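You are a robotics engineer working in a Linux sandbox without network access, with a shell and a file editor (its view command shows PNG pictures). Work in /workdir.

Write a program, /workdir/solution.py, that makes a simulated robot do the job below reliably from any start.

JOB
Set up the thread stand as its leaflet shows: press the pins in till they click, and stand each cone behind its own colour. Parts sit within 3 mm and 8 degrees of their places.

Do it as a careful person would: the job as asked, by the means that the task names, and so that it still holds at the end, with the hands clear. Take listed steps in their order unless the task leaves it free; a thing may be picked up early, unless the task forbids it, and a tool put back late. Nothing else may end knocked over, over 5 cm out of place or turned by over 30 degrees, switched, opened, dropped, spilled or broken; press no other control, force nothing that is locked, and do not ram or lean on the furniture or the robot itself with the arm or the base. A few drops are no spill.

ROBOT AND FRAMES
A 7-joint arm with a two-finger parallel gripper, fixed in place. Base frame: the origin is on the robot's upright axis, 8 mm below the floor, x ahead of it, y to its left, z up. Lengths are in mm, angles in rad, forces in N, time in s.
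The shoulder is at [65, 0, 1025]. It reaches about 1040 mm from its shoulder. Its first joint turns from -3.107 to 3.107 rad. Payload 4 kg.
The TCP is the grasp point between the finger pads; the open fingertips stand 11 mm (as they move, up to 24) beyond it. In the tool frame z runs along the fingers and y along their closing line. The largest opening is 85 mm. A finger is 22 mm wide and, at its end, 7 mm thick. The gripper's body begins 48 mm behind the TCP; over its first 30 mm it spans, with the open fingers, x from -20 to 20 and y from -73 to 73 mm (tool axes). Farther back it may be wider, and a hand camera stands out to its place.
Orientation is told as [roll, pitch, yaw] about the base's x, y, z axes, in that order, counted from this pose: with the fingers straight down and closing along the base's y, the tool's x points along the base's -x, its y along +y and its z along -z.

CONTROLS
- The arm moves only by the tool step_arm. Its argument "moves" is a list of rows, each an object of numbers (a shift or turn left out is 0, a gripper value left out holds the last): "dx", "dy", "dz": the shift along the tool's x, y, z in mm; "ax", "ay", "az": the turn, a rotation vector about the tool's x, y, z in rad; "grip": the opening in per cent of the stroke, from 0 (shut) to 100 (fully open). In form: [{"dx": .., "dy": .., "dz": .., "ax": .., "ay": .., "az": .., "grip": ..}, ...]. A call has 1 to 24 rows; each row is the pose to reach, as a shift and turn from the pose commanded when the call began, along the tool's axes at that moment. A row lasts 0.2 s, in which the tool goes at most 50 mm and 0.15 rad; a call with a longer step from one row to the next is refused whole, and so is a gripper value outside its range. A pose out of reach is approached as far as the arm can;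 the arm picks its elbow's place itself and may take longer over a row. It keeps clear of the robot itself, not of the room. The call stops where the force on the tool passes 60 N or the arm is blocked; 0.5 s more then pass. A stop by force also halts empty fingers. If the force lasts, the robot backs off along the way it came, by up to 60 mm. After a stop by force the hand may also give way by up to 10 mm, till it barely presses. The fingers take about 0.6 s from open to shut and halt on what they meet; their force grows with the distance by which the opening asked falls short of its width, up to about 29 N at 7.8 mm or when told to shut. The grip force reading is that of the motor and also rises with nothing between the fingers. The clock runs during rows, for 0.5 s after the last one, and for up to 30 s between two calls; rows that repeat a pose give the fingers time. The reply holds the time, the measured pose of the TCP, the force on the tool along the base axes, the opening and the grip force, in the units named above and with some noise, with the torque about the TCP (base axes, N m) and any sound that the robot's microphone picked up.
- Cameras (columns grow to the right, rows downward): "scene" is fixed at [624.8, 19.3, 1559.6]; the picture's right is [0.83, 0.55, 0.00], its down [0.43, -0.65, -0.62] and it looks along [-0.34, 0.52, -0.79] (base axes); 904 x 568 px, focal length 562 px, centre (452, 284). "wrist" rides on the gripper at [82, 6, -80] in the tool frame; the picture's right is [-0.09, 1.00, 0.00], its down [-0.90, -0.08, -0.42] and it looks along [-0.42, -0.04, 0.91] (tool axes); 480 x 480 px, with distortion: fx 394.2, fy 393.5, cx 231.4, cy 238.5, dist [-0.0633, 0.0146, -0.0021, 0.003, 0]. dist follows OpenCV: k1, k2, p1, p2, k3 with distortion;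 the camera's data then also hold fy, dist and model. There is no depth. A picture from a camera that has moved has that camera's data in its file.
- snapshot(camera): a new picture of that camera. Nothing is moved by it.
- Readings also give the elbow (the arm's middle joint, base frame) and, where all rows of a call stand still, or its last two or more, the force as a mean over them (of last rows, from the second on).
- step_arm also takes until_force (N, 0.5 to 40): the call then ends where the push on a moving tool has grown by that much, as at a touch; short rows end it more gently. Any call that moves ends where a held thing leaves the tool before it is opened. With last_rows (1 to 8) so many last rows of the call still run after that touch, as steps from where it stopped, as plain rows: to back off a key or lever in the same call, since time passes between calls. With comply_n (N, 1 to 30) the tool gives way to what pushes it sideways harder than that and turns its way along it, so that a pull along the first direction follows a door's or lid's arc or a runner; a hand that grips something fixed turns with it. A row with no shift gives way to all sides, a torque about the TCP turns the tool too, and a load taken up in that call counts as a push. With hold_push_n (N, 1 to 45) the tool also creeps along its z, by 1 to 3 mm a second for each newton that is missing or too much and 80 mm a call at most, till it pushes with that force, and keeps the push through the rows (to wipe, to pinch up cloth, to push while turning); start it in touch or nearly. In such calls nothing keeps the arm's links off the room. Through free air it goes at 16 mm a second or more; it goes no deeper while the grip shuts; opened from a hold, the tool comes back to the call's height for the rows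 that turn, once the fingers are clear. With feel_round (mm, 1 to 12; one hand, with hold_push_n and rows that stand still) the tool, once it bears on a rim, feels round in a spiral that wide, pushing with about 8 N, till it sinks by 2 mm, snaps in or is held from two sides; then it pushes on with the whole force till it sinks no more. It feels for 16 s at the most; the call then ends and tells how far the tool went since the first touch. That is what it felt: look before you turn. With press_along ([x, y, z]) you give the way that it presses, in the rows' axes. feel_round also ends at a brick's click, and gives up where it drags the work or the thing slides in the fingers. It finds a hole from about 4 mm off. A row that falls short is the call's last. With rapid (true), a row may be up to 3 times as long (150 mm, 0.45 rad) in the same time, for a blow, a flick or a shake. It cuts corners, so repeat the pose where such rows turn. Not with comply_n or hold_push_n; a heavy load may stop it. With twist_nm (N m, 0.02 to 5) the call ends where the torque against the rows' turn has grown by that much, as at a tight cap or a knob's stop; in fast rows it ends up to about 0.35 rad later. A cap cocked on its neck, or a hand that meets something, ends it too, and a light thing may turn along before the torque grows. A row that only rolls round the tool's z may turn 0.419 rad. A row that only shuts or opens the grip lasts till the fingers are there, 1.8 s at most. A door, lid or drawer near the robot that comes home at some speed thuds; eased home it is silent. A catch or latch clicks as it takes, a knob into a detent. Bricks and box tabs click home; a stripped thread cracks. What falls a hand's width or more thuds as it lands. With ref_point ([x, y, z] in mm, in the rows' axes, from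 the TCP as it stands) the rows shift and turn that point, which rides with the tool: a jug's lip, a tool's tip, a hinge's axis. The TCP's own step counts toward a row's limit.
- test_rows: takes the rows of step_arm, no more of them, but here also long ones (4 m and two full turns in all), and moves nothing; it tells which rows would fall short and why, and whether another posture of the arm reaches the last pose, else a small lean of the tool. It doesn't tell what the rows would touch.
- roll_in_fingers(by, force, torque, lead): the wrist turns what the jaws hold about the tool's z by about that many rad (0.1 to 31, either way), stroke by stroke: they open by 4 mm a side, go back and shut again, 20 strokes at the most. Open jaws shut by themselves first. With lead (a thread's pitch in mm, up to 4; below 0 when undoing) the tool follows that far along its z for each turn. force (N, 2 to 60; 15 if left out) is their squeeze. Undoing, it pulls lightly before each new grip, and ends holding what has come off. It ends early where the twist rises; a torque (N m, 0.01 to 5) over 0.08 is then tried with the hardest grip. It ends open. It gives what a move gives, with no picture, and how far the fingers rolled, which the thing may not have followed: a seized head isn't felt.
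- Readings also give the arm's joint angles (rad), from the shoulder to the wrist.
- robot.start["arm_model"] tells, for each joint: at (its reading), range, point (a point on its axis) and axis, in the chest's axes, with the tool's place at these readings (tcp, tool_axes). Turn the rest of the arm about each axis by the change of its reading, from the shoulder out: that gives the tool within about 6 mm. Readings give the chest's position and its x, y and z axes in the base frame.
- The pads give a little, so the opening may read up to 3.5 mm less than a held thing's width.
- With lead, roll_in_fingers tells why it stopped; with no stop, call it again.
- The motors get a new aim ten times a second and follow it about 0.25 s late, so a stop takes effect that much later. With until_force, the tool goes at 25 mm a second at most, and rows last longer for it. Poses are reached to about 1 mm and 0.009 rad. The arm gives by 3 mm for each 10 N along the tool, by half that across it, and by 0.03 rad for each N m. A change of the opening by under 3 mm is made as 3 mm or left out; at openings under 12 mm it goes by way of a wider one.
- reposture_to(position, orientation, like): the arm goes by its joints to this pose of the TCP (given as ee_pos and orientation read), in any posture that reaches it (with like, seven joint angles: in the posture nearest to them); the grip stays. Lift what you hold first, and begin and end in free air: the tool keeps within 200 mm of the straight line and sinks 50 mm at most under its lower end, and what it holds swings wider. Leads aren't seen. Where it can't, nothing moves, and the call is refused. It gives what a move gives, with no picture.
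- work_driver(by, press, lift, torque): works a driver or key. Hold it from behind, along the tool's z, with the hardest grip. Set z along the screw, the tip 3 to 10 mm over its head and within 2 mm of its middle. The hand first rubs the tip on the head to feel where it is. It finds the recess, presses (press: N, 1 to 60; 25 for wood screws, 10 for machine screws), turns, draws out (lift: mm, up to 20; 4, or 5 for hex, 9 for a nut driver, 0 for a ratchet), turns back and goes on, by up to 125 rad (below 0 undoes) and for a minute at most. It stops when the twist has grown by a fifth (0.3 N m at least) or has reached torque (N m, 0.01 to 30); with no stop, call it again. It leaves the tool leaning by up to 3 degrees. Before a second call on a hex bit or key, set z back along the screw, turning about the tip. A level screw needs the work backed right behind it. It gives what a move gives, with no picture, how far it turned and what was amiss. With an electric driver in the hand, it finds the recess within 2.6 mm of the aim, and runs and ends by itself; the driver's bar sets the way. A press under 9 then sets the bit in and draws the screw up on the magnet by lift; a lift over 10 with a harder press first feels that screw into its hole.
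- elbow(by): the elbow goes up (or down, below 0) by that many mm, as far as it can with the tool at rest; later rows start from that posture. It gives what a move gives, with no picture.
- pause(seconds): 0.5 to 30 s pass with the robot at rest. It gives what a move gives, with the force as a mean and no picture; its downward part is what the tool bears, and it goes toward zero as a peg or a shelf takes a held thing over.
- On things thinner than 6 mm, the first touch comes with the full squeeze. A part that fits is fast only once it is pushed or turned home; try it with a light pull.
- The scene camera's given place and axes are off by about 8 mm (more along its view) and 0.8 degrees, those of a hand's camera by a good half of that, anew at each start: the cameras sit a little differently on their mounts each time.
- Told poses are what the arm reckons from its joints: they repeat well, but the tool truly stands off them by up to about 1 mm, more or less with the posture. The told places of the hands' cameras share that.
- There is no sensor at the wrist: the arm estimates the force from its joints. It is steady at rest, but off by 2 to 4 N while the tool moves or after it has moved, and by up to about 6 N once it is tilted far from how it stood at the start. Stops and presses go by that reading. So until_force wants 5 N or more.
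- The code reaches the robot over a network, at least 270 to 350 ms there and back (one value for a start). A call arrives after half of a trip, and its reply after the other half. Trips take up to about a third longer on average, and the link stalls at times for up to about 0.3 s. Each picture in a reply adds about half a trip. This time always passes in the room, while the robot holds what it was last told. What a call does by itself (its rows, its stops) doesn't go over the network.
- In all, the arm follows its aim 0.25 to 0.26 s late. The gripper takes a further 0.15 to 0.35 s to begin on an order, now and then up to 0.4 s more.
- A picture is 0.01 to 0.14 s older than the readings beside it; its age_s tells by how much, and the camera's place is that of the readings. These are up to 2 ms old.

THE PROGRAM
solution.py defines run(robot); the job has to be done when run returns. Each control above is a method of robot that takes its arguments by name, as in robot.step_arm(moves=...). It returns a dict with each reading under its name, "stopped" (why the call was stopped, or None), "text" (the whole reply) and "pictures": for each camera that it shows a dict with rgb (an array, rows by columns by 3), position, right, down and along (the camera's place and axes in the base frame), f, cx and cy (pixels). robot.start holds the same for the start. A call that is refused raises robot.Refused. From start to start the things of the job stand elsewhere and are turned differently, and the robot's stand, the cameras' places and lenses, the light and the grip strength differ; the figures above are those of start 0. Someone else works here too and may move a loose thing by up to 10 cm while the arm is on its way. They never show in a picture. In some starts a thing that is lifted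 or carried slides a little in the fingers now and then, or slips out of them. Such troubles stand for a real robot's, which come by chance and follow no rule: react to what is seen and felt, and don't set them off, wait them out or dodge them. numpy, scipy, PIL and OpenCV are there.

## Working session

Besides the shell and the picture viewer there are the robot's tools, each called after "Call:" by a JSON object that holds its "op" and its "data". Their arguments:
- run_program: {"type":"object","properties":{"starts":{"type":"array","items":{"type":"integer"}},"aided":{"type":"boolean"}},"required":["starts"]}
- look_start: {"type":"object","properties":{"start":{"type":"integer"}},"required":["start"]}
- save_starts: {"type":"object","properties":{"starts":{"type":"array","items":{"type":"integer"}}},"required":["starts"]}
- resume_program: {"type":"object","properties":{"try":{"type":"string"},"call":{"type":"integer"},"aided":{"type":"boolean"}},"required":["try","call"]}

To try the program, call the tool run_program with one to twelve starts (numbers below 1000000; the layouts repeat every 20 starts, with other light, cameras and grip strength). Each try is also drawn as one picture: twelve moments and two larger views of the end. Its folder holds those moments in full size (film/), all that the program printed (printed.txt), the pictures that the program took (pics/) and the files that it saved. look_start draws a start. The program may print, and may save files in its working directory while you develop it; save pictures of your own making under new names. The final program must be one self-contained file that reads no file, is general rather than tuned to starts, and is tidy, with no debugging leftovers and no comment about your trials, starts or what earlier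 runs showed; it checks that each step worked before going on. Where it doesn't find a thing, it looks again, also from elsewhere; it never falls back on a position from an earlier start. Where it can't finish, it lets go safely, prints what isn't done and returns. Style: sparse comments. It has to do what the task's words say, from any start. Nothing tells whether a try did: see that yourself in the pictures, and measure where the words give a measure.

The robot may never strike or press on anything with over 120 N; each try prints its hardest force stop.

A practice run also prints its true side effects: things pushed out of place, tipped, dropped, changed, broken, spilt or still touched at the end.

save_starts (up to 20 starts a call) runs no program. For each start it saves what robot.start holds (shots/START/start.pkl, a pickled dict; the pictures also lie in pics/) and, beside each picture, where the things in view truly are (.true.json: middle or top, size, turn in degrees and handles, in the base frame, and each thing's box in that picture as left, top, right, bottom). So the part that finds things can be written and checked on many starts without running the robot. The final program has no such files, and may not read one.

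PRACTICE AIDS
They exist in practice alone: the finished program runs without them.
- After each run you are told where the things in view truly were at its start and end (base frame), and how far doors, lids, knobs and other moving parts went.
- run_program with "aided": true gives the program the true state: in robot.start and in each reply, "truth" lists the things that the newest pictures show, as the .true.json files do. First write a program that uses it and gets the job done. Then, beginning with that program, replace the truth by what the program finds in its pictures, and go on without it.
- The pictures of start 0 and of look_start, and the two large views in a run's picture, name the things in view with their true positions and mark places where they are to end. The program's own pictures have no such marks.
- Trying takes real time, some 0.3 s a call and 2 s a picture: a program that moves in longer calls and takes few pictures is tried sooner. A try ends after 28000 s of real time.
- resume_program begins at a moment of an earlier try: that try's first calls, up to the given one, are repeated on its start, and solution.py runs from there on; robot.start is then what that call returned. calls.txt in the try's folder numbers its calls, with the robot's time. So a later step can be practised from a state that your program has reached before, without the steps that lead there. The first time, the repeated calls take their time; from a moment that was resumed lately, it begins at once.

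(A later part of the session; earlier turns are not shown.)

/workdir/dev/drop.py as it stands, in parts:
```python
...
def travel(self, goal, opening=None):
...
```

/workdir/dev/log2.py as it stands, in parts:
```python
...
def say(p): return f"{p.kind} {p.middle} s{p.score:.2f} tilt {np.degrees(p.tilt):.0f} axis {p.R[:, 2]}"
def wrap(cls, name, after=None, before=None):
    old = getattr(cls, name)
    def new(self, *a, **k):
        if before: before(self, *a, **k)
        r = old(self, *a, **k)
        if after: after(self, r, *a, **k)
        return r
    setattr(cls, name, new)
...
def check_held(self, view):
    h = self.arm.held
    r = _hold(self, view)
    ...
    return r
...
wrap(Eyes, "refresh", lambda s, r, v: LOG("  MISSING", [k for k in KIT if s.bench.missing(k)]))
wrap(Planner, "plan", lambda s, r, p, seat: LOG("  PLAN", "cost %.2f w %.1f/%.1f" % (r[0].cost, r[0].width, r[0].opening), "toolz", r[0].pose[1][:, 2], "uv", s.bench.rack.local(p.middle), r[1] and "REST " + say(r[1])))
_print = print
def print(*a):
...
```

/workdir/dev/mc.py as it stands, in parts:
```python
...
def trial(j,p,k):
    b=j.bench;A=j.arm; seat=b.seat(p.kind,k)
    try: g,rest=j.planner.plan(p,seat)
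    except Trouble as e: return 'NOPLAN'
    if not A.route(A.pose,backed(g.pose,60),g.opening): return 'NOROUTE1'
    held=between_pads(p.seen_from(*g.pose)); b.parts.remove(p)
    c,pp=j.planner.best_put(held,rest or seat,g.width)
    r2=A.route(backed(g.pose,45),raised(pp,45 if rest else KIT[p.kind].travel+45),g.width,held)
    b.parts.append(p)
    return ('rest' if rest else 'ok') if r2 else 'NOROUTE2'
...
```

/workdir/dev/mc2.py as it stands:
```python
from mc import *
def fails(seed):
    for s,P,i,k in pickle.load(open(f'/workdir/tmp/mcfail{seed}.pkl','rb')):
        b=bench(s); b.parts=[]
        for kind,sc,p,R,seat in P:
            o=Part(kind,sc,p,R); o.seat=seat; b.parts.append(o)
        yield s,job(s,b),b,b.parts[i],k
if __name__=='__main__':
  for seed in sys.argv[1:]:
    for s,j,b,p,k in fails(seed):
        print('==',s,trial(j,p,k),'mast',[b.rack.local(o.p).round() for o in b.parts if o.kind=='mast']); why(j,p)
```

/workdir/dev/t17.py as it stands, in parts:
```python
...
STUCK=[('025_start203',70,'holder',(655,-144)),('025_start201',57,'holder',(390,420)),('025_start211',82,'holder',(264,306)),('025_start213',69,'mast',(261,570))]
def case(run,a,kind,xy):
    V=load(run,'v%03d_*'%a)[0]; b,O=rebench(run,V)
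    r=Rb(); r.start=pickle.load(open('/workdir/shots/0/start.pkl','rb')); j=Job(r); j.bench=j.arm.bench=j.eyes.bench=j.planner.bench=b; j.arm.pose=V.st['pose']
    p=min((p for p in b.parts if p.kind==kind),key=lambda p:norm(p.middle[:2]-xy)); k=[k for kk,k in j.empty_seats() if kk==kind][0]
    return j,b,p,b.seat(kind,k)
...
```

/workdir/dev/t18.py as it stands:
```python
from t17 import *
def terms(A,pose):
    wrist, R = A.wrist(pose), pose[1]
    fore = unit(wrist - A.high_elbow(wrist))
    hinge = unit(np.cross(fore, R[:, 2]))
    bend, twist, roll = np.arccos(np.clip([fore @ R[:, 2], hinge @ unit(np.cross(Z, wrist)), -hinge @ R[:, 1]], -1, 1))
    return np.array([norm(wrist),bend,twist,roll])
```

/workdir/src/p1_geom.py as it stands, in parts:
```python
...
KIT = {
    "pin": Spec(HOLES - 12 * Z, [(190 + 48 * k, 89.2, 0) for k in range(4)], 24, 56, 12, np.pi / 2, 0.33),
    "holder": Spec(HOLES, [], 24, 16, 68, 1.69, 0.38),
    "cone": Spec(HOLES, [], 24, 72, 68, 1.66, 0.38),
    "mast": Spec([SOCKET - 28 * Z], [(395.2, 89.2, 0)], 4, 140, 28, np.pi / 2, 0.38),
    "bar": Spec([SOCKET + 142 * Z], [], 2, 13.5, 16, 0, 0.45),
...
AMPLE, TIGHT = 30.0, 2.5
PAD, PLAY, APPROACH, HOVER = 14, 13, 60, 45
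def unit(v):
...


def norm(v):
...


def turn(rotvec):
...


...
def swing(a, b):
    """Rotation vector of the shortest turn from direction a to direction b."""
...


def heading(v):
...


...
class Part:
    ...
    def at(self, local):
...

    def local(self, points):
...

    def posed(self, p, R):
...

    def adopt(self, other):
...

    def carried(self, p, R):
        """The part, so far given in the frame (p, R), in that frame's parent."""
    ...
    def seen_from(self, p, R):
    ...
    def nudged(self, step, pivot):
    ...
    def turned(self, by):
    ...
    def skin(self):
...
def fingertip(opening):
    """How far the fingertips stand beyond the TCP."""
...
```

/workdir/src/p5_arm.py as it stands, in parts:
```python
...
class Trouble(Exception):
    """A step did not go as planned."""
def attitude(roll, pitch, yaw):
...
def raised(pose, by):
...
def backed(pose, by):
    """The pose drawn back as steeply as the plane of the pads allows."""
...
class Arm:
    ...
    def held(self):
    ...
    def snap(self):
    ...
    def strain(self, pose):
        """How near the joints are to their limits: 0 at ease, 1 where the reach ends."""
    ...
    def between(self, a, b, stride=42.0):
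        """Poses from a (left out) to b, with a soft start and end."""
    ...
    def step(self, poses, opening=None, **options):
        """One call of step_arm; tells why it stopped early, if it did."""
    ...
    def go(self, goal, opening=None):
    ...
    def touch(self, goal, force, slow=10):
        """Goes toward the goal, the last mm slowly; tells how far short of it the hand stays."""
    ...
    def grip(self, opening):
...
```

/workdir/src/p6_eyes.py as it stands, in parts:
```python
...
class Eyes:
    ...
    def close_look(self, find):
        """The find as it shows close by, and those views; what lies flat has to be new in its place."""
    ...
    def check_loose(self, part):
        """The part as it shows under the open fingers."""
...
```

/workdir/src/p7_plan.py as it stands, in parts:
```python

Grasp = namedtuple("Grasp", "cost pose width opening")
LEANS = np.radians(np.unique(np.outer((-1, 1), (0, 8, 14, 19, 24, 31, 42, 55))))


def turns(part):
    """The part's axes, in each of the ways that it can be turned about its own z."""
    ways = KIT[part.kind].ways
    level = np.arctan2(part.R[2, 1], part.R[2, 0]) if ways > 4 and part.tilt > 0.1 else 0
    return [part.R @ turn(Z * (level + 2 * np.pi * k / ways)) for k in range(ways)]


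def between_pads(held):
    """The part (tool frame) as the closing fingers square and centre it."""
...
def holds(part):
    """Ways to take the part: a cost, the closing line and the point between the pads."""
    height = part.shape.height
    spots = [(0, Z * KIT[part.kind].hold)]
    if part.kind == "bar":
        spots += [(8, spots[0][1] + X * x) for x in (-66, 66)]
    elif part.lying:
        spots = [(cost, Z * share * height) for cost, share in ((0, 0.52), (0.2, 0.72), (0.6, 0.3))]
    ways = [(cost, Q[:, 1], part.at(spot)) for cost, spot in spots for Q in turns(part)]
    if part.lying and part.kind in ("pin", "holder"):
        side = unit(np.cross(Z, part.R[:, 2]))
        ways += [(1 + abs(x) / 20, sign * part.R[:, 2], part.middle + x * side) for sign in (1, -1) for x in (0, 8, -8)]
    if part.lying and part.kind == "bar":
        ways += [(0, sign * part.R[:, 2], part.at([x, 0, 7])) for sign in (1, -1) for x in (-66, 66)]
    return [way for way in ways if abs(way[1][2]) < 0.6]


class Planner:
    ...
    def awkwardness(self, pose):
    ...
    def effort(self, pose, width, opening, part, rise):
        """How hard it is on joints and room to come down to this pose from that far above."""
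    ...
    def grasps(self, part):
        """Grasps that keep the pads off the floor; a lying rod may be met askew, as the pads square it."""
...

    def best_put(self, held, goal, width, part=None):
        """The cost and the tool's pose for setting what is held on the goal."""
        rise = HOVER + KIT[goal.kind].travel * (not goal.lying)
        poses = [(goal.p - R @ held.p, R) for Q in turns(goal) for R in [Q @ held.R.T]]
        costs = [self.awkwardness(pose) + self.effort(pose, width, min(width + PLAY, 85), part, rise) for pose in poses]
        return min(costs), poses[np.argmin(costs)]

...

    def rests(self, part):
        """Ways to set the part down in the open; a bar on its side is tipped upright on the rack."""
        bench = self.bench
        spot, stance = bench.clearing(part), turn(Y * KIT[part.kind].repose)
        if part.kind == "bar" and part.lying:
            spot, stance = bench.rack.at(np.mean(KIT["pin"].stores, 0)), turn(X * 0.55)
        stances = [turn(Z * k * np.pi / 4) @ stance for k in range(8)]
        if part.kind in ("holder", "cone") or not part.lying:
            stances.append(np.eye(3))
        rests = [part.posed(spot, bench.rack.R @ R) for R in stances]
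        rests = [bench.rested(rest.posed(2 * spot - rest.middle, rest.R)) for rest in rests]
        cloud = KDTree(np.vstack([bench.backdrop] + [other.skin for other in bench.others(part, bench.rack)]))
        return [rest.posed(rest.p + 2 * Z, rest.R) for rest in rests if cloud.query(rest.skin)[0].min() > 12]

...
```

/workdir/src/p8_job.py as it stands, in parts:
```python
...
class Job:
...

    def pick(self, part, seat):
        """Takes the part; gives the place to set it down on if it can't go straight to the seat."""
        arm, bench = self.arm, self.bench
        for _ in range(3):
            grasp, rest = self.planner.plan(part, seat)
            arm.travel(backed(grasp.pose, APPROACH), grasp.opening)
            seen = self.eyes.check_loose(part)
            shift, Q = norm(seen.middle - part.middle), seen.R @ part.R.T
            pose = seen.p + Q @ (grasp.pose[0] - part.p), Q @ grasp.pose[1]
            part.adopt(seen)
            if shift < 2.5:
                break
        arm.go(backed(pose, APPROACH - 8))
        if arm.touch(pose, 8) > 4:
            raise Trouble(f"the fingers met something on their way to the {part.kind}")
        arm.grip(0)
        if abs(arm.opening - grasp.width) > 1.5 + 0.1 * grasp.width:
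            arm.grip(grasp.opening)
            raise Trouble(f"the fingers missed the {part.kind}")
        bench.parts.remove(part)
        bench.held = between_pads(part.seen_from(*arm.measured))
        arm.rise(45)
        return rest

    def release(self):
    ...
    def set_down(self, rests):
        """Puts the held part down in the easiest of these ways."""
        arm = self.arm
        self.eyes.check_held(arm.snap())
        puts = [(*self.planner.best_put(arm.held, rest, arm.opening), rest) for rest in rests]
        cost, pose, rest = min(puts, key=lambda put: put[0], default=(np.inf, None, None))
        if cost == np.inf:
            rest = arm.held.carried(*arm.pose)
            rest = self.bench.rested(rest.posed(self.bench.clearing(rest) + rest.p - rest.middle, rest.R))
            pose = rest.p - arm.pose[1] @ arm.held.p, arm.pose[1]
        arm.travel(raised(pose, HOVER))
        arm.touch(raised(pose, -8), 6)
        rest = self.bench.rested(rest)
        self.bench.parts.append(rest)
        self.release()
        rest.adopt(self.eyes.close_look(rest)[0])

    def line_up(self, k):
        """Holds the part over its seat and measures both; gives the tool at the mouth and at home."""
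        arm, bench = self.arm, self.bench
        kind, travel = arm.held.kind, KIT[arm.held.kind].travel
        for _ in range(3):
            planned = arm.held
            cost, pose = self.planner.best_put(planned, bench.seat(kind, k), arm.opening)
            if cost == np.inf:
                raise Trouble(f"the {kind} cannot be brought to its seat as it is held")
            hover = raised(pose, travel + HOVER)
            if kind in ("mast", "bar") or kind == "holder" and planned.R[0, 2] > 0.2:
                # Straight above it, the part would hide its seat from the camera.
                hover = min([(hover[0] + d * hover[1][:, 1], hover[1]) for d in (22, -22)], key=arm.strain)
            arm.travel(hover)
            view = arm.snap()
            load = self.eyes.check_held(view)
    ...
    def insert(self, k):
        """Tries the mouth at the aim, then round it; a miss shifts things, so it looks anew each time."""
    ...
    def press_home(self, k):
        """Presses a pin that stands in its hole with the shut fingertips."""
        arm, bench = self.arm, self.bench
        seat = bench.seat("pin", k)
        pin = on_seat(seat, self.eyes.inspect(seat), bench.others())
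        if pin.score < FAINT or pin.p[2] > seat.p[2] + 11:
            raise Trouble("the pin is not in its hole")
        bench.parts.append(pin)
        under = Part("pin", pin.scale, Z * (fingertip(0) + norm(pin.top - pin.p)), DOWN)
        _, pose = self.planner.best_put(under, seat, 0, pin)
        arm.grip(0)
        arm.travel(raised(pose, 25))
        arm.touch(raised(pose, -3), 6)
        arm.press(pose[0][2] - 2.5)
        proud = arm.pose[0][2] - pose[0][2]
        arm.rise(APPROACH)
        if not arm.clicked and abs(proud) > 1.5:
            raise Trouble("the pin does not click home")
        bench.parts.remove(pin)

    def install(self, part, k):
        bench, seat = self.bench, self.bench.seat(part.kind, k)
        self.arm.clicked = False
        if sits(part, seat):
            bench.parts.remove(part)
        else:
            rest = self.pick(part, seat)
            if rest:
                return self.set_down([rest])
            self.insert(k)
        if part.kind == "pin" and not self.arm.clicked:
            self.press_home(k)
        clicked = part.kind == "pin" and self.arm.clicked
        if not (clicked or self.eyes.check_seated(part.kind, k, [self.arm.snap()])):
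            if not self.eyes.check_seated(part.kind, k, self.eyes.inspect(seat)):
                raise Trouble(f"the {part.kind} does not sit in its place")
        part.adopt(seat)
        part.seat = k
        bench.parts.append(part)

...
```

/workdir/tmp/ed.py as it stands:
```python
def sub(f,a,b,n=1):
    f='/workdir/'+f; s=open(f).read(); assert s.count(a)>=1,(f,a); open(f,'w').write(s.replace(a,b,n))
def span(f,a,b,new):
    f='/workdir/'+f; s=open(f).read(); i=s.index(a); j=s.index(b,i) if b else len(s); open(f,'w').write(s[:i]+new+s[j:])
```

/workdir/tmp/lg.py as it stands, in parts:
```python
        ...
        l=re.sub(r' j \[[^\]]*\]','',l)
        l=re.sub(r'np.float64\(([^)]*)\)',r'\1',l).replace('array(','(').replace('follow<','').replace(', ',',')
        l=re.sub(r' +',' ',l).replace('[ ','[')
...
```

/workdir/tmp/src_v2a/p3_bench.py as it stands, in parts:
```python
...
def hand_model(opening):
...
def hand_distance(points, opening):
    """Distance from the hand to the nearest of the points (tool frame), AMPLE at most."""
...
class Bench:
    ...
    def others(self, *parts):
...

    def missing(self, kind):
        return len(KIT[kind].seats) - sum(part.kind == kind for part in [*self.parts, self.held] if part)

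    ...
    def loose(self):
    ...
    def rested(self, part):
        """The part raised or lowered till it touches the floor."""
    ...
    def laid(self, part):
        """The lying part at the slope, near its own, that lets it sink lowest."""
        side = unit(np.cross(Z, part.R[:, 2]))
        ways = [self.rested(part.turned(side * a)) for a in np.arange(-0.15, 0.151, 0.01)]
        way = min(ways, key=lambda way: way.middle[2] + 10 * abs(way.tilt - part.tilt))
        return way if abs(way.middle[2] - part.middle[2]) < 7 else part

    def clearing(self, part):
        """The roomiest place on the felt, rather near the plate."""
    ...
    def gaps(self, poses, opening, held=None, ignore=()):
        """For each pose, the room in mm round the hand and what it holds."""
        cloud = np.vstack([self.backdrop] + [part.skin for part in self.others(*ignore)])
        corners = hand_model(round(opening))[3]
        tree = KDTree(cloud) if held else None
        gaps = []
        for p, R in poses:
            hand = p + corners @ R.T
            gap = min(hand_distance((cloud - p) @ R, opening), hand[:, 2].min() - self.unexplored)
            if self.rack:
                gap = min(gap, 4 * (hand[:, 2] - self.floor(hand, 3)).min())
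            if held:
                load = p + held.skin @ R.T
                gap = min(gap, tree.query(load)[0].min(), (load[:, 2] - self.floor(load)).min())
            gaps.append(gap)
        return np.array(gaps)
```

```bash
cd /workdir/dev && cat > t21.py <<'EOF'
from t17 import *
from t18 import terms
j,b,p,seat=case(*STUCK[2]); P=j.planner; A=j.arm
r=P.rests(p)[0]; seen=set()
for g in sorted(P.grasps(r),key=lambda g:g.cost):
    met=r.seen_from(*g.pose); held=between_pads(met)
    if norm(held.p-[-18,0,24])<1.5: break
print(held.R[:,2],g.width)
for Q in turns(seat):
    R=Q@held.R.T; q=(seat.p-R@held.p,R)
    d=[(round(hand_distance((o.skin-q[0])@R,g.width),1),o.kind,o.seat) for o in b.others(p)]+[(round(hand_distance((b.backdrop-q[0])@R,g.width),1),'leaf',0)]
    print((R[:,2]@b.rack.R).round(1),'%.2f %.2f'%(A.strain(q),A.strain(backed(q,113))),terms(A,q),[x for x in d if x[0]<5])
EOF
OMP_NUM_THREADS=1 python t21.py | sed 's/np.float64//g'
```

```text
[ 0.91 -0.   -0.41] 24.70230717921104
[ 0.9  0.  -0.4] 0.63 0.47 [657.96   1.74   0.8    2.51] [((0.0), 'plate', None), ((0.0), 'cone', None), ((0.0), 'pin', 0), ((0.0), 'pin', 1), ((0.0), 'holder', 0), ((0.0), 'holder', 1)]
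[ 0.9  0.2 -0.4] 0.76 0.56 [594.38   1.49   0.94   2.59] [((0.0), 'pin', 0), ((0.0), 'pin', 1), ((0.0), 'holder', 0), ((0.0), 'holder', 1)]
[ 0.8  0.5 -0.4] 0.96 0.70 [524.01   1.3    1.14   2.73] [((0.0), 'pin', 1), ((0.0), 'holder', 1)]
[ 0.6  0.6 -0.4] 1.28 0.92 [449.63   1.17   1.44   2.93] [((0.0), 'pin', 1), ((0.0), 'holder', 1)]
[ 0.5  0.8 -0.4] 1.53 1.24 [375.46   1.16   1.82   3.09] [((4.1), 'pin', 1), ((1.3), 'holder', 1)]
[ 0.2  0.9 -0.4] 1.50 1.59 [308.48   1.33   2.25   2.89] []
[-0.   0.9 -0.4] 1.99 1.97 [260.51   1.62   2.69   2.9 ] []
[-0.2  0.9 -0.4] 2.38 2.38 [246.86   1.75   3.04   3.08] []
[-0.5  0.8 -0.4] 1.82 1.77 [273.61   1.52   2.53   2.86] [((4.1), 'pin', 3)]
[-0.6  0.6 -0.4] 1.34 1.48 [329.66   1.25   2.1    2.94] [((0.0), 'pin', 3)]
[-0.8  0.5 -0.4] 1.54 1.13 [400.1    1.14   1.69   3.1 ] [((0.0), 'pin', 3)]
[-0.9  0.2 -0.4] 1.16 0.84 [474.94   1.2    1.33   2.85] [((0.0), 'pin', 3)]
[-0.9 -0.  -0.4] 0.88 0.64 [548.35   1.36   1.07   2.67] [((0.0), 'pin', 3)]
[-0.9 -0.2 -0.4] 0.71 0.53 [616.69   1.57   0.89   2.56] [((0.0), 'mast', None), ((0.0), 'pin', 3)]
[-0.8 -0.5 -0.4] 0.59 0.73 [677.5    1.83   0.77   2.48] [((0.0), 'pin', 3)]
[-0.6 -0.6 -0.4] 1.59 1.76 [728.99   2.18   0.73   2.37] [((0.0), 'pin', 3)]
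[-0.5 -0.8 -0.4] 2.35 2.72 [769.82   2.41   0.67   2.4 ] [((2.2), 'plate', None), ((4.2), 'pin', 3), ((0.0), 'leaf', 0)]
[-0.2 -0.9 -0.4] 2.67 3.08 [799.02   2.5    0.48   2.62] [((0.0), 'plate', None), ((0.0), 'leaf', 0)]
[ 0.  -0.9 -0.4] 2.87 3.32 [815.92   2.56   0.23   2.89] [((0.0), 'plate', None), ((0.0), 'leaf', 0)]
[ 0.2 -0.9 -0.4] 2.93 3.39 [820.15   2.58   0.05   3.09] [((0.0), 'plate', None), ((0.0), 'leaf', 0)]
[ 0.5 -0.8 -0.4] 2.82 3.26 [811.62   2.55   0.32   2.79] [((0.0), 'plate', None), ((4.7), 'pin', 1), ((2.2), 'holder', 1)]
[ 0.6 -0.6 -0.4] 2.58 2.97 [790.52   2.47   0.55   2.54] [((0.0), 'plate', None), ((0.0), 'pin', 1), ((0.0), 'holder', 1)]
[ 0.8 -0.5 -0.4] 2.22 2.58 [757.31   2.37   0.72   2.34] [((0.0), 'plate', None), ((0.0), 'pin', 1), ((0.0), 'holder', 1)]
[ 0.9 -0.2 -0.4] 1.12 1.37 [712.76   2.03   0.72   2.43] [((0.0), 'plate', None), ((0.0), 'cone', None), ((0.0), 'pin', 0), ((0.0), 'pin', 1), ((0.0), 'holder', 0), ((0.0), 'holder', 1)]
```

```bash
cd /workdir && cp -r src tmp/src_v2b && python - <<'EOF'
import sys; sys.path.insert(0,'/workdir/tmp')
from ed import *
sub('src/p3_bench.py','''    def missing(self, kind):''','''    def cloud(self, *left_out):
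        return np.vstack([self.backdrop] + [part.skin for part in self.others(*left_out)])

    def missing(self, kind):''')
sub('src/p3_bench.py','''        cloud = np.vstack([self.backdrop] + [part.skin for part in self.others(*ignore)])
        corners = hand_model(round(opening))[3]
''','''        cloud, corners = self.cloud(*ignore), hand_model(round(opening))[3]
''')
sub('src/p7_plan.py','''Grasp = namedtuple("Grasp", "cost pose width opening")
''','''Grasp = namedtuple("Grasp", "cost pose width opening")
Put = namedtuple("Put", "cost pose goal")
''')
span('src/p7_plan.py','    def best_put(',None,'''    def best_put(self, held, goals, width, part=None):
        """The easiest way to set what is held on one of the goals; its cost is infinite where there is none."""
        poses = [((goal.p - R @ held.p, R), goal) for goal in goals for Q in turns(goal) for R in [Q @ held.R.T]]
        puts = [Put(self.awkwardness(pose), pose, goal) for pose, goal in poses if pose[1][2, 2] < 0]
        best = Put(np.inf, None, None)
        for put in sorted(puts, key=cost_of):
            if put.cost < best.cost:
                rise = HOVER + KIT[held.kind].travel * (put.goal.tilt < 0.1)
                cost = put.cost + self.effort(put.pose, width, min(width + PLAY, 85), part, rise)
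                best = min(best, put._replace(cost=cost), key=cost_of)
        return best

    def best_grasp(self, part, goals, instead_of=None):
        """The easiest grasp that also suits one of the goals; its cost is infinite where there is none."""
        best, puts, itself = Grasp(np.inf, None, 0, 0), {}, instead_of or part
        for grasp in sorted(self.grasps(part), key=cost_of):
            if grasp.cost >= best.cost:
                break
            met = part.seen_from(*grasp.pose)
            held = between_pads(met)
            alike = tuple(np.r_[held.p, 50 * held.R[:, 2]].round())
            if grasp.cost + puts.get(alike, 0) >= best.cost or hand_distance(met.skin, grasp.opening) < 2:
                continue
            cost = grasp.cost + self.effort(*grasp[1:], itself, APPROACH)
            if cost < best.cost and alike not in puts:
                puts[alike] = self.best_put(held, goals, grasp.width, itself).cost
            best = min(best, grasp._replace(cost=cost + puts.get(alike, 0)), key=cost_of)
        return best

    def rests(self, part):
        """Ways to set the part down in the open; a holder or bar that is left aslant falls upright."""
        bench = self.bench
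        spot, tilts = bench.clearing(part), [Y * KIT[part.kind].repose]
        if part.lying and part.kind == "holder":
            tilts.append(Y * 0.45)
        if part.lying and part.kind == "bar":
            spot, tilts = bench.rack.at(np.mean(KIT["pin"].stores, 0)), [X * 0.55]
        stances = [turn(Z * k * np.pi / 4) @ turn(tilt) for k in range(8) for tilt in tilts]
        if part.kind == "cone" or not part.lying:
            stances.append(np.eye(3))
        rests = [part.posed(spot, bench.rack.R @ R) for R in stances]
        rests = [bench.rested(rest.posed(2 * spot - rest.middle, rest.R)) for rest in rests]
        cloud = KDTree(bench.cloud(part, bench.rack))
        return [rest.posed(rest.p + 2 * Z, rest.R) for rest in rests if cloud.query(rest.skin)[0].min() > 12]

    def plan(self, part, seat):
        """A grasp and where it leads: to the seat, or to places that bring the part nearer to it."""
        if part.kind == "pin" and part.lying:
            ends = part, part.turned(part.R[:, 1] * np.pi)
            part.adopt(min(ends, key=lambda pin: self.best_grasp(pin, [seat], part).cost))
        rests = self.rests(part)
        upright = [rest for rest in rests if not rest.lying]
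        aims = list(filter(None, [upright, [seat]] if part.lying else [[seat], upright]))
        for goals in aims:
            grasp = self.best_grasp(part, goals)
            if grasp.pose:
                return grasp, goals
        steps = [(self.best_grasp(part, [rest]), rest) for rest in rests if rest.lying]
        for grasp, rest in sorted(steps, key=lambda step: step[0].cost):
            onward = [other for other in self.rests(rest, part) if not other.lying] + [seat]
            if grasp.pose and self.best_grasp(rest, onward, part).pose:
                return grasp, [rest]
        return None

    def ways_out(self, part):
        """Shifts that take the part, past nothing else, to where the fingers have room."""
        bench, cloud = self.bench, KDTree(self.bench.cloud(part))
        room = min(4, cloud.query(part.skin)[0].min() - 2)
        for k in range(16):
            way = turn(Z * (heading(part.R[:, 2 * part.lying]) + k * np.pi / 8)) @ X
            for length in range(5, 141, 5):
                there = part.posed(part.p + length * way, part.R)
                if cloud.query(there.skin)[0].min() < room or bench.rested(there).p[2] > bench.rested(part).p[2] + 1:
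                    break
                if length % 35 == 0 and self.best_grasp(bench.rested(there), [there], part).cost < 6:
                    yield length * way
                    break

    def strokes(self, part, shift):
        """Costs, starts and ends of strokes in which the shut fingertips shift the part by its foot."""
        bench, way = self.bench, unit(shift)
        low = part.skin[:, 2] < part.skin[:, 2].min() + 20
        for yaw, lean in itertools.product(np.arange(8) * np.pi / 4, LEANS):
            R = attitude(0, lean, heading(way) + yaw)
            tips = hand_model(0)[3][:16] @ R.T
            p = part.middle - fingertip(0) * R[:, 2]
            p[2] = part.skin[:, 2].min() + 2.5 - tips[:, 2].min()
            while hand_distance((part.skin[low] - p) @ R, 0) < 5:
                p = p - way
            start, end = (p, R), (p + shift + 5 * way, R)
            cost = self.awkwardness(start) + norm(shift) / 50 + abs(np.sin(2 * yaw))
            cost += self.effort(start, 0, 0, part, APPROACH) + self.effort(end, 0, 0, part, APPROACH)
            if cost < np.inf and hand_distance((part.skin[~low] - p) @ R, 0) > 5:
                if bench.gaps(self.arm.between(start, end, 8), 0, ignore=[part]).min() > TIGHT:
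                    yield cost, start, end

    def best_stroke(self, part):
        strokes = [stroke for shift in self.ways_out(part) for stroke in self.strokes(part, shift)]
        if not strokes:
            raise Trouble(f"the hand cannot get at the {part.kind}")
        return min(strokes, key=cost_of)[1:]
''')
sub('src/p7_plan.py','''def turns(part):''','''def cost_of(choice):
    return choice[0]


def turns(part):''')
sub('src/p7_plan.py','''    def rests(self, part):''','''    def rests(self, part, instead_of=None):''')
sub('src/p7_plan.py','''        bench = self.bench
        spot, tilts = bench.clearing(part),''','''        bench, itself = self.bench, instead_of or part
        spot, tilts = bench.clearing(itself),''')
sub('src/p7_plan.py','bench.cloud(part, bench.rack)','bench.cloud(itself, bench.rack)')
EOF
cd dev; cat > t20.py <<'EOF'
from t17 import *
from mc2 import fails
def show(j,b,p,seat,name):
    P=j.planner; t=time.time(); r=P.plan(p,seat)
    if r: print(name,p.kind,'OK %.1f'%r[0].cost,len(r[1]),'goals tilt %.2f'%r[1][0].tilt,'%.0fs'%(time.time()-t),flush=True); return
    t1=time.time()
    try:
        s,e=P.best_stroke(p); print(name,p.kind,'STROKE',b.rack.local(p.middle).round(),b.rack.local(s[0]+fingertip(0)*s[1][:,2]).round(),((e[0]-s[0])@b.rack.R).round(),(s[1][:,2]@b.rack.R).round(2),'%.0fs %.0fs'%(t1-t,time.time()-t1),flush=True)
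    except Trouble as x: print(name,x,'%.0fs %.0fs'%(t1-t,time.time()-t1),[(w@b.rack.R).round() for w in P.ways_out(p)],flush=True)
if __name__=='__main__':
  if sys.argv[1]=='0':
    for c in STUCK: show(*case(*c),c[0])
  else:
    for seed in (1,2):
        for s,j,b,p,k in fails(seed): show(j,b,p,b.seat(p.kind,k),s)
EOF
export OMP_NUM_THREADS=1; (python t20.py 0 > ../tmp/o0.txt 2>&1 & python t20.py 1 > ../tmp/o1.txt 2>&1; wait); cat ../tmp/o0.txt ../tmp/o1.txt
```

```text
025_start203 holder OK 3.5 1 goals tilt 0.00 0s
025_start201 holder OK 3.2 1 goals tilt 1.69 10s
025_start211 holder OK 4.5 8 goals tilt 0.45 5s
025_start213 the hand cannot get at the mast 1s 6s [array([77., 72.,  0.]), array([ 2., 70.,  0.]), array([-72.,  77.,   0.])]
6 holder OK 3.0 1 goals tilt 0.00 1s
2 holder STROKE [372.  55.  15.] [344.  59.  10.] [40. -5.  0.] [ 0.53  0.41 -0.74] 3s 7s
7 holder STROKE [429. 127.  15.] [452. 112.   8.] [-33.  22.  -0.] [-0.43  0.29 -0.86] 6s 13s
0 the hand cannot get at the holder 2s 7s [array([-33., -10.,   0.]), array([-27., -22.,   0.]), array([-16., -31.,  -0.]), array([ -3., -35.,  -0.]), array([ 10., -33.,  -0.]), array([ 22., -27.,  -0.])]
16 the hand cannot get at the pin 6s 10s [array([-32., -14.,   0.]), array([ 25., -25.,   0.]), array([ 32., -13.,   0.]), array([35.,  0.,  0.]), array([32., 14., -0.]), array([25., 25., -0.]), array([13., 32., -0.]), array([-0., 35., -0.]), array([-14.,  32.,  -0.]), array([-25.,  25.,  -0.]), array([-32.,  13.,  -0.]), array([-35.,  -0.,  -0.])]
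41 the hand cannot get at the bar 0s 5s [array([-14., -32.,   0.]), array([ -1., -35.,   0.]), array([ 13., -33.,   0.]), array([ 24., -25.,   0.]), array([ 32., -14.,  -0.])]
```

```bash
cd /workdir/dev && cat > t21.py <<'EOF'
from t20 import *
L=[case(*STUCK[3])[:3]]+[(j,b,p) for s,j,b,p,k in fails(2)][1:]
for j,b,p in L:
    print(p.kind,b.rack.local(p.middle),b.rack.local(p.p),b.rack.local(p.top),p.R.T@b.rack.R,'rested dz',b.rested(p).p[2]-p.p[2]); cloud=KDTree(b.cloud(p)); print('room',cloud.query(p.skin)[0].min())
    ax=p.R[:,2*p.lying]*[1,1,0]
    for sg in (1,-1):
        print([(L_,round(cloud.query(t.skin)[0].min(),1),round(b.rested(t).p[2]-p.p[2],1),round(j.planner.best_grasp(b.rested(t),[t],p).cost,1)) for L_ in (35,70,105,140) for t in [p.posed(p.p+sg*L_*ax,p.R)]])
EOF
OMP_NUM_THREADS=1 python t21.py | sed 's/np.float64//g'
```

```text
mast [-50.02  66.5    7.36] [42.93 63.46  7.02] [-142.97   69.54    7.71] [[-0.01 -0.22 -0.97]
 [-0.03 -0.97  0.22]
 [-1.    0.03  0.  ]] rested dz 0.0
room 6.374515558666447
[(35, (6.9), (0.0), inf), (70, (7.2), (0.0), inf), (105, (7.8), (0.0), inf), (140, (8.9), (0.0), inf)]
[(35, (4.9), (0.0), inf), (70, (3.9), (0.0), inf), (105, (3.6), (0.0), inf), (140, (3.6), (0.0), inf)]
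bar [261.34  50.9    7.5 ] [261.34  50.9   -0.  ] [261.34  50.9   15.  ] [[-1.    0.02  0.  ]
 [-0.02 -1.    0.  ]
 [ 0.    0.    1.  ]] rested dz 0.0
room 14.160525743374622
[(35, (4.0), (17.2), inf), (70, (4.6), (17.2), inf), (105, (4.6), (17.2), (3.8)), (140, (2.9), (17.2), inf)]
[(35, (14.3), (0.0), inf), (70, (14.9), (0.0), inf), (105, (16.0), (0.0), (8.2)), (140, (16.7), (0.0), (8.2))]
```

```bash
cd /workdir && python - <<'EOF'
import sys; sys.path.insert(0,'/workdir/tmp')
from ed import *
span('src/p7_plan.py','    def ways_out(','    def strokes(','''    def ways_out(self, part):
        """Costs and shifts that take the part, past nothing else, to where the fingers have room."""
        bench, cloud = self.bench, KDTree(self.bench.cloud(part))
        room, level = min(3, cloud.query(part.skin)[0].min() - 2), bench.rested(part).p[2]
        for k in range(16):
            way = turn(Z * (heading(part.R[:, 2 * part.lying]) + k * np.pi / 8)) @ X
            for length in range(5, 141, 5):
                there = bench.rested(part.posed(part.p + length * way, part.R))
                if cloud.query(there.skin)[0].min() < room or there.p[2] > level + 1:
                    break
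                cost = self.best_grasp(there, [there], part).cost if length % 35 == 0 else np.inf
                if cost < np.inf:
                    yield cost + length / 50, length * way
                if cost < 2:
                    break

''')
sub('src/p7_plan.py','''            cost = self.awkwardness(start) + norm(shift) / 50 + abs(np.sin(2 * yaw))
''','''            cost = self.awkwardness(start) + abs(np.sin(2 * yaw))
''')
sub('src/p7_plan.py','''        strokes = [stroke for shift in self.ways_out(part) for stroke in self.strokes(part, shift)]
''','''        strokes = [(cost + more, start, end) for cost, shift in self.ways_out(part)
                   for more, start, end in self.strokes(part, shift)]
''')
sub('src/p7_plan.py','''        spots = [(cost, Z * share * height) for cost, share in ((0, 0.52), (0.2, 0.72), (0.6, 0.3))]
''','''        shares = [(0, 0.52), (0.2, 0.72), (0.6, 0.3)] + [(2, 0.85), (3, 0.1)] * (part.kind == "mast")
        spots = [(cost, Z * share * height) for cost, share in shares]
''')
EOF
cd dev; export OMP_NUM_THREADS=1; (python t20.py 0 > ../tmp/o0.txt 2>&1 & python t20.py 1 > ../tmp/o1.txt 2>&1; wait); cat ../tmp/o0.txt ../tmp/o1.txt | cut -c1-200
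```

```text
025_start203 holder OK 3.5 1 goals tilt 0.00 0s
025_start201 holder OK 3.2 1 goals tilt 1.69 10s
025_start211 holder OK 4.5 8 goals tilt 0.45 5s
Traceback (most recent call last):
  File "/workdir/dev/t20.py", line 8, in show
    s,e=P.best_stroke(p); print(name,p.kind,'STROKE',b.rack.local(p.middle).round(),b.rack.local(s[0]+fingertip(0)*s[1][:,2]).round(),((e[0]-s[0])@b.rack.R).round(),(s[1][:,2]@b.rack.R).round(2),'%.0f
        ~~~~~~~~~~~~~^^^
  File "/workdir/src/p7_plan.py", line 189, in best_stroke
    raise Trouble(f"the hand cannot get at the {part.kind}")
tv.Trouble: the hand cannot get at the mast

During handling of the above exception, another exception occurred:

Traceback (most recent call last):
  File "/workdir/dev/t20.py", line 12, in <module>
    for c in STUCK: show(*case(*c),c[0])
                    ~~~~^^^^^^^^^^^^^^^^
  File "/workdir/dev/t20.py", line 9, in show
    except Trouble as x: print(name,x,'%.0fs %.0fs'%(t1-t,time.time()-t1),[(w@b.rack.R).round() for w in P.ways_out(p)],flush=True)
                                                                            ~^~~~~~~~~
ValueError: setting an array element with a sequence. The requested array has an inhomogeneous shape after 1 dimensions. The detected shape was (2,) + inhomogeneous part.
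6 holder OK 3.0 1 goals tilt 0.00 1s
2 holder STROKE [372.  55.  15.] [344.  59.  10.] [40. -5.  0.] [ 0.53  0.41 -0.74] 3s 8s
7 holder STROKE [429. 127.  15.] [435.  98.   8.] [-14.  74.  -0.] [-0.43  0.29 -0.86] 6s 16s
Traceback (most recent call last):
  File "/workdir/dev/t20.py", line 8, in show
    s,e=P.best_stroke(p); print(name,p.kind,'STROKE',b.rack.local(p.middle).round(),b.rack.local(s[0]+fingertip(0)*s[1][:,2]).round(),((e[0]-s[0])@b.rack.R).round(),(s[1][:,2]@b.rack.R).round(2),'%.0f
        ~~~~~~~~~~~~~^^^
  File "/workdir/src/p7_plan.py", line 189, in best_stroke
    raise Trouble(f"the hand cannot get at the {part.kind}")
tv.Trouble: the hand cannot get at the holder

During handling of the above exception, another exception occurred:

Traceback (most recent call last):
  File "/workdir/dev/t20.py", line 15, in <module>
    for s,j,b,p,k in fails(seed): show(j,b,p,b.seat(p.kind,k),s)
                                  ~~~~^^^^^^^^^^^^^^^^^^^^^^^^^^
  File "/workdir/dev/t20.py", line 9, in show
    except Trouble as x: print(name,x,'%.0fs %.0fs'%(t1-t,time.time()-t1),[(w@b.rack.R).round() for w in P.ways_out(p)],flush=True)
                                                                            ~^~~~~~~~~
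ValueError: setting an array element with a sequence. The requested array has an inhomogeneous shape after 1 dimensions. The detected shape was (2,) + inhomogeneous part.
```

```bash
cd /workdir/dev && sed -i 's/\[(w@b.rack.R).round() for w in P.ways_out(p)\]/""/' t20.py && cat > t21.py <<'EOF'
from t20 import *
j,b,p=case(*STUCK[3])[:3]; P=j.planner
for c,w in P.ways_out(p): print(round(c,1),(w@b.rack.R).round(),len(list(P.strokes(p,w))))
t=p.posed(p.p+70*p.R[:,2],p.R); b.parts.remove(p); why(j,t); print(P.best_grasp(t,[t]).cost)
t=p.posed(p.p+140*p.R[:,2],p.R); why(j,t); print(P.best_grasp(t,[t]).cost)
print([(o.kind,b.rack.local(o.p).round()) for o in b.loose()])
EOF
OMP_NUM_THREADS=1 python t21.py | sed 's/np.float64//g'
```

```text
12.9 [77. 72.  0.] 0
8.2 [29. 64.  0.] 0
10.8 [ 2. 70.  0.] 0
mast [-124.   69.    8.] [-1.    0.03  0.  ] {}
inf
mast [-198.   71.    8.] [-1.    0.03  0.  ] {}
inf
[('bar', array([354., -94.,  -1.]))]
```

```bash
cd /workdir && python - <<'EOF'
import sys; sys.path.insert(0,'/workdir/tmp')
from ed import *
sub('src/p3_bench.py','''        side = unit(np.cross(Z, part.R[:, 2]))
        ways = [self.rested(''','''        axis = part.R[:, 2]
        side = unit(np.cross(Z, axis))
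        part = part.posed(part.p, np.array([np.cross(side, axis), side, axis]).T)
        ways = [self.rested(''')
sub('dev/t17.py',"; k=[k for kk,k","\n    if p.lying: p.adopt(b.laid(p))\n    k=[k for kk,k")
EOF
cd dev; export OMP_NUM_THREADS=1; (python t20.py 0 > ../tmp/o0.txt 2>&1 & python t20.py 1 > ../tmp/o1.txt 2>&1; wait); cat ../tmp/o0.txt ../tmp/o1.txt | cut -c1-200
```

```text
025_start203 holder OK 3.5 1 goals tilt 0.00 0s
025_start201 holder OK 3.2 1 goals tilt 1.69 10s
025_start211 holder OK 1.0 1 goals tilt 1.69 9s
025_start213 the hand cannot get at the mast 1s 57s 
6 holder OK 3.0 1 goals tilt 0.00 1s
2 holder STROKE [372.  55.  15.] [344.  59.  10.] [40. -5.  0.] [ 0.53  0.41 -0.74] 3s 7s
7 holder STROKE [429. 127.  15.] [435.  98.   8.] [-14.  74.  -0.] [-0.43  0.29 -0.86] 6s 17s
0 the hand cannot get at the holder 2s 7s 
16 the hand cannot get at the pin 5s 12s 
41 the hand cannot get at the bar 0s 8s 
```

```bash
cd /workdir/dev && cat > t21.py <<'EOF'
from t20 import *
L=[case(*STUCK[3])[:3]]+[(j,b,p) for s,j,b,p,k in fails(2)][1:]
j,b,p=L[int(sys.argv[1])]; P=j.planner; part=p
for c,shift in P.ways_out(p):
    if abs(unit(shift)@b.rack.R[:,0])<.99: continue
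    way=unit(shift); low = part.skin[:, 2] < part.skin[:, 2].min() + 20; O=[]
    for yaw, lean in itertools.product(np.arange(8) * np.pi / 4, LEANS):
        R = attitude(0, lean, heading(way) + yaw)
        tips = hand_model(0)[3][:16] @ R.T
        q = part.middle - fingertip(0) * R[:, 2]
        q[2] = part.skin[:, 2].min() + 2.5 - tips[:, 2].min()
        while hand_distance((part.skin[low] - q) @ R, 0) < 5: q = q - way
        s,e=(q,R),(q+shift,R); O.append((*b.gaps([s,e],0,ignore=[p]).round(1),round(j.arm.strain(s),2),round(yaw,1),round(lean,1)))
    print(round(c,1),(shift@b.rack.R).round(),np.array(sorted(O,key=lambda o:-min(o[:2]))[:3]))
EOF
export OMP_NUM_THREADS=1; python t21.py 0 & python t21.py 1; wait
```

```text
10.3 [105.  -2.  -0.] [[ 0.    1.5   1.95  1.6   0.7 ]
 [ 0.    0.    2.49  1.6   1.  ]
 [ 0.    1.5   1.95  4.7  -0.7 ]]
11.0 [140.  -3.  -0.] [[ 0.    2.2   1.95  1.6   0.7 ]
 [ 0.    0.    2.49  1.6   1.  ]
 [ 0.    2.2   1.95  4.7  -0.7 ]]
7.4 [-35.   1.   0.] [[ 0.2   0.6   1.44  3.9   1.  ]
 [ 0.    0.    0.61  0.8  -0.7 ]
 [ 0.    0.    1.83  1.6  -0.7 ]]
6.3 [-70.   2.   0.] [[ 0.2   2.1   1.44  3.9   1.  ]
 [ 0.    0.    0.61  0.8  -0.7 ]
 [ 0.    0.    1.83  1.6  -0.7 ]]
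6.9 [-105.    3.    0.] [[ 0.2   3.6   1.44  3.9   1.  ]
 [ 0.    0.8   0.61  0.8  -0.7 ]
 [ 0.    0.    1.83  1.6  -0.7 ]]
7.6 [-140.    5.    0.] [[ 0.2   4.7   1.44  3.9   1.  ]
 [ 0.    0.8   0.61  0.8  -0.7 ]
 [ 0.    3.3   1.83  1.6  -0.7 ]]
```

```bash
cd /workdir && python - <<'EOF'
import sys; sys.path.insert(0,'/workdir/tmp')
from ed import *
span('src/p7_plan.py','    def strokes(',None,'''    def strokes(self, part, shift):
        """Costs, starts and ends of strokes in which the shut fingertips shift the part by its foot."""
        way, skin = unit(shift), part.skin
        low = skin[:, 2] < skin[:, 2].min() + 20
        for yaw, lean, aside in itertools.product(np.arange(8) * np.pi / 4, LEANS, (0, 7, -7)):
            R = attitude(0, lean, heading(way) + yaw)
            p = part.middle + aside * np.cross(Z, way) - fingertip(0) * R[:, 2]
            p[2] = skin[:, 2].min() + 2.5 - (hand_model(0)[3][:16] @ R[2]).min()
            while hand_distance((skin[low] - p) @ R, 0) < 5:
                p = p - way
            start, end = (p, R), (p + shift + 5 * way, R)
            cost = self.awkwardness(start) + abs(np.sin(2 * yaw)) + abs(aside) / 4
            cost += self.effort(start, 0, 0, part, APPROACH) + self.effort(end, 0, 0, part, APPROACH)
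            if cost < np.inf and hand_distance((skin[~low] - p) @ R, 0) > 5:
                if self.bench.gaps(self.arm.between(start, end, 8), 0, ignore=[part]).min() > TIGHT:
                    yield cost, start, end

    def best_stroke(self, part):
        for _, shift in sorted(self.ways_out(part), key=cost_of):
            strokes = list(self.strokes(part, shift))
            if strokes:
                return min(strokes, key=cost_of)[1:]
        raise Trouble(f"the hand cannot get at the {part.kind}")
''')
span('src/p8_job.py','    def pick(','        arm.go(backed(pose, APPROACH - 8))','''    def shove(self, part):
        """Pushes a part that the fingers cannot get round out into the open."""
        arm = self.arm
        start, end = self.planner.best_stroke(part)
        back = 5 * unit(start[0] - end[0])
        arm.grip(0)
        arm.travel(raised(start, APPROACH))
        if arm.touch(start, 8) > 4:
            raise Trouble(f"the fingers met something beside the {part.kind}")
        arm.touch(end, 8, slow=0)
        arm.go((arm.pose[0] + back, end[1]))
        part.adopt(self.bench.rested(part.posed(part.p + arm.pose[0] - start[0], part.R)))
        arm.rise(APPROACH)
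        part.adopt(self.eyes.close_look(part)[0])

    def approach(self, part, seat):
        """Brings the open fingers over the part; gives the grasp and where it leads."""
        for tries in range(6):
            plan = self.planner.plan(part, seat)
            if not plan:
                self.shove(part)
                continue
            grasp, goals = plan
            self.arm.travel(backed(grasp.pose, APPROACH), grasp.opening)
            seen = self.eyes.check_loose(part)
            shift, Q = norm(seen.middle - part.middle), seen.R @ part.R.T
            pose = seen.p + Q @ (grasp.pose[0] - part.p), Q @ grasp.pose[1]
            part.adopt(seen)
            if shift < 2.5 + tries:
                return grasp._replace(pose=pose), goals
        raise Trouble(f"the hand cannot get at the {part.kind}")

    def pick(self, part, grasp):
        arm, bench = self.arm, self.bench
''')
sub('src/p8_job.py','''        arm.go(backed(pose, APPROACH - 8))
        if arm.touch(pose, 8) > 4:''','''        arm.go(backed(grasp.pose, APPROACH - 8))
        if arm.touch(grasp.pose, 8) > 4:''')
sub('src/p8_job.py','''        arm.rise(45)
        return rest
''','''        arm.rise(45)
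''')
span('src/p8_job.py','        puts = [(*self.planner.best_put(arm.held, rest','    def line_up','''        _, pose, rest = self.planner.best_put(arm.held, rests, arm.opening)
        if not pose:
            rest = arm.held.carried(*arm.pose)
            rest = bench.rested(rest.posed(bench.clearing(rest) + rest.p - rest.middle, rest.R))
            pose = rest.p - arm.pose[1] @ arm.held.p, arm.pose[1]
        arm.travel(raised(pose, HOVER))
        arm.touch(raised(pose, -8), 6)
        if not rest.lying:
            rest = rest.nudged(np.r_[0, 0, 0, swing(rest.R[:, 2], Z)], min(rest.skin, key=lambda point: point[2]))
        rest = bench.rested(rest)
        bench.parts.append(rest)
        self.release()
        rest.adopt(self.eyes.close_look(rest)[0])

''')
sub('src/p8_job.py','''        arm = self.arm
        self.eyes.check_held(arm.snap())''','''        arm, bench = self.arm, self.bench
        self.eyes.check_held(arm.snap())''')
sub('src/p8_job.py','''            cost, pose = self.planner.best_put(planned, bench.seat(kind, k), arm.opening)
            if cost == np.inf:''','''            pose = self.planner.best_put(planned, [bench.seat(kind, k)], arm.opening).pose
            if not pose:''')
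sub('src/p8_job.py','''        _, pose = self.planner.best_put(under, seat, 0, pin)
''','''        pose = self.planner.best_put(under, [seat], 0, pin).pose
        if not pose:
            raise Trouble("the hand cannot get at the pin")
''')
sub('src/p8_job.py','''            rest = self.pick(part, seat)
            if rest:
                return self.set_down([rest])
''','''            grasp, goals = self.approach(part, seat)
            self.pick(part, grasp)
            if seat not in goals:
                return self.set_down(goals)
''')
sub('dev/log2.py','wrap(Planner, "plan", lambda s, r, p, seat: LOG("  PLAN", "cost %.2f w %.1f/%.1f" % (r[0].cost, r[0].width, r[0].opening), "toolz", r[0].pose[1][:, 2], "uv", s.bench.rack.local(p.middle), r[1] and "REST " + say(r[1])))',
'wrap(Planner, "plan", lambda s, r, p, seat: LOG("  PLAN", "cost %.2f w %.1f/%.1f" % (r[0].cost, r[0].width, r[0].opening), "toolz", r[0].pose[1][:, 2], "uv", s.bench.rack.local(p.middle), "REST " + say(r[1][0]) if seat not in r[1] else "") if r else LOG("  PLAN REST NONE", say(p), s.bench.rack.local(p.middle)))')
sub('dev/mc.py','''    try: g,rest=j.planner.plan(p,seat)
    except Trouble as e: return 'NOPLAN'
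''','''    r=j.planner.plan(p,seat)
    if not r:
        try: j.planner.best_stroke(p); return 'stroke'
        except Trouble as e: return 'NOPLAN'
    g,goals=r; rest=seat not in goals
''')
sub('dev/mc.py','c,pp=j.planner.best_put(held,rest or seat,g.width)','c,pp,_=j.planner.best_put(held,goals,g.width)')
EOF
cd dev; export OMP_NUM_THREADS=1; (python t20.py 0 > ../tmp/o0.txt 2>&1 & python t20.py 1 > ../tmp/o1.txt 2>&1; wait); cat ../tmp/o0.txt ../tmp/o1.txt | cut -c1-200; cat drop.py d1.py; cat ../tmp/ev.py
```

```text
025_start203 holder OK 3.5 1 goals tilt 0.00 0s
025_start201 holder OK 3.2 1 goals tilt 1.69 10s
025_start211 holder OK 1.0 1 goals tilt 1.69 10s
025_start213 mast STROKE [-50.  66.   6.] [63. 70.  6.] [-75.   2.   0.] [-0.01 -0.33 -0.95] 1s 67s
6 holder OK 3.0 1 goals tilt 0.00 1s
2 holder STROKE [372.  55.  15.] [401.  55.   8.] [-72. -19.  -0.] [-0.45  0.26 -0.86] 3s 12s
7 holder STROKE [429. 127.  15.] [430. 164.   8.] [ 14. -74.   0.] [-0.43  0.29 -0.86] 6s 19s
0 the hand cannot get at the holder 3s 11s 
16 the hand cannot get at the pin 6s 19s 
41 the hand cannot get at the bar 0s 21s 
_travel = Arm.travel
_rng = None
def travel(self, goal, opening=None):
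    global _rng
    _rng = _rng or np.random.default_rng(int(abs(self.mount[0][0]) * 1e4) + DROP_SEED)
    h = self.held
    if h and sys._getframe(1).f_code.co_name == "line_up" and norm((goal[0] - self.pose[0])[:2]) > 60:
        key = h.kind, sum(p.seat is not None for p in self.bench.parts)
        done = self.__dict__.setdefault("dropped", set())
        if key not in done and (done.add(key) or _rng.random() < DROP.get(h.kind, 0)):
            path = self.route(self.pose, goal, self.opening, h)[:22]
            n = int(_rng.integers(1, len(path) - 2))
            p, R = self.pose
            path = path[:n + 2]
            rows = [dict(zip(("dx", "dy", "dz", "ax", "ay", "az"), np.r_[R.T @ (q - p), rotvec(R.T @ Q)].tolist())) for q, Q in path]
            rows[n]["grip"] = (self.opening + 15) / 0.85
            self.reading = self.robot.step_arm(moves=rows); self.pose = path[-1]; self.bench.held = None
            raise Trouble(f"DROPPED {h.kind} at {self.bench.rack.local(h.carried(*self.pose).p)}")
    return _travel(self, goal, opening)
Arm.travel = travel
DROP_SEED = 1; DROP = dict(pin=.15, holder=.25, cone=.3, mast=.6, bar=1)
import sys,re
# event view: ev.py run [maxlines] [from]
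L=open(f'/workdir/runs/{sys.argv[1]}/log.txt').read().split('\n'); out=[]; v=''; n=-1; seen=set()
for l in L:
    if re.match(r'v\d+_',l): v=l[:4]
    if l.startswith('INSTALL'): n+=1; out.append(f'#{n} '+' '.join(l.split()[1:3])); continue
    if n<0: continue
    if re.search('PRINT|INSPECT|SLID|REST',l) or ('PLAN' in l and float(l.split()[2])>2.5):
        l=re.sub(r'(-?\d{2,})\.\d*',r'\1',re.sub(r' +',' ',l).replace('[ ','[')).replace('Looking again: ','').replace('PRINT','P')
        if 'INSPECT' in l: l=re.sub(r' axis \[[^\]]*\]','',l); l=re.sub(r' \[\d+, \d+, \d+\]| yaw \S+','',l)
        k=re.sub(r'[\d.\-\s]','',l)+''.join(re.findall(r'\d\d(?=\d)',l)[:2])
        if k in seen and 'DROP' not in l: out[-1]+=' ~'+l.strip()[0]; continue
        seen.add(k); out.append('  '+v+' '+l.strip()[:170])
s=re.sub(r'\n(?=#)',' ','\n'.join(out)).split('\n'); a=int(sys.argv[3]) if len(sys.argv)>3 else 0
print('\n'.join(s[a:a+(int(sys.argv[2]) if len(sys.argv)>2 else 40)]))
```

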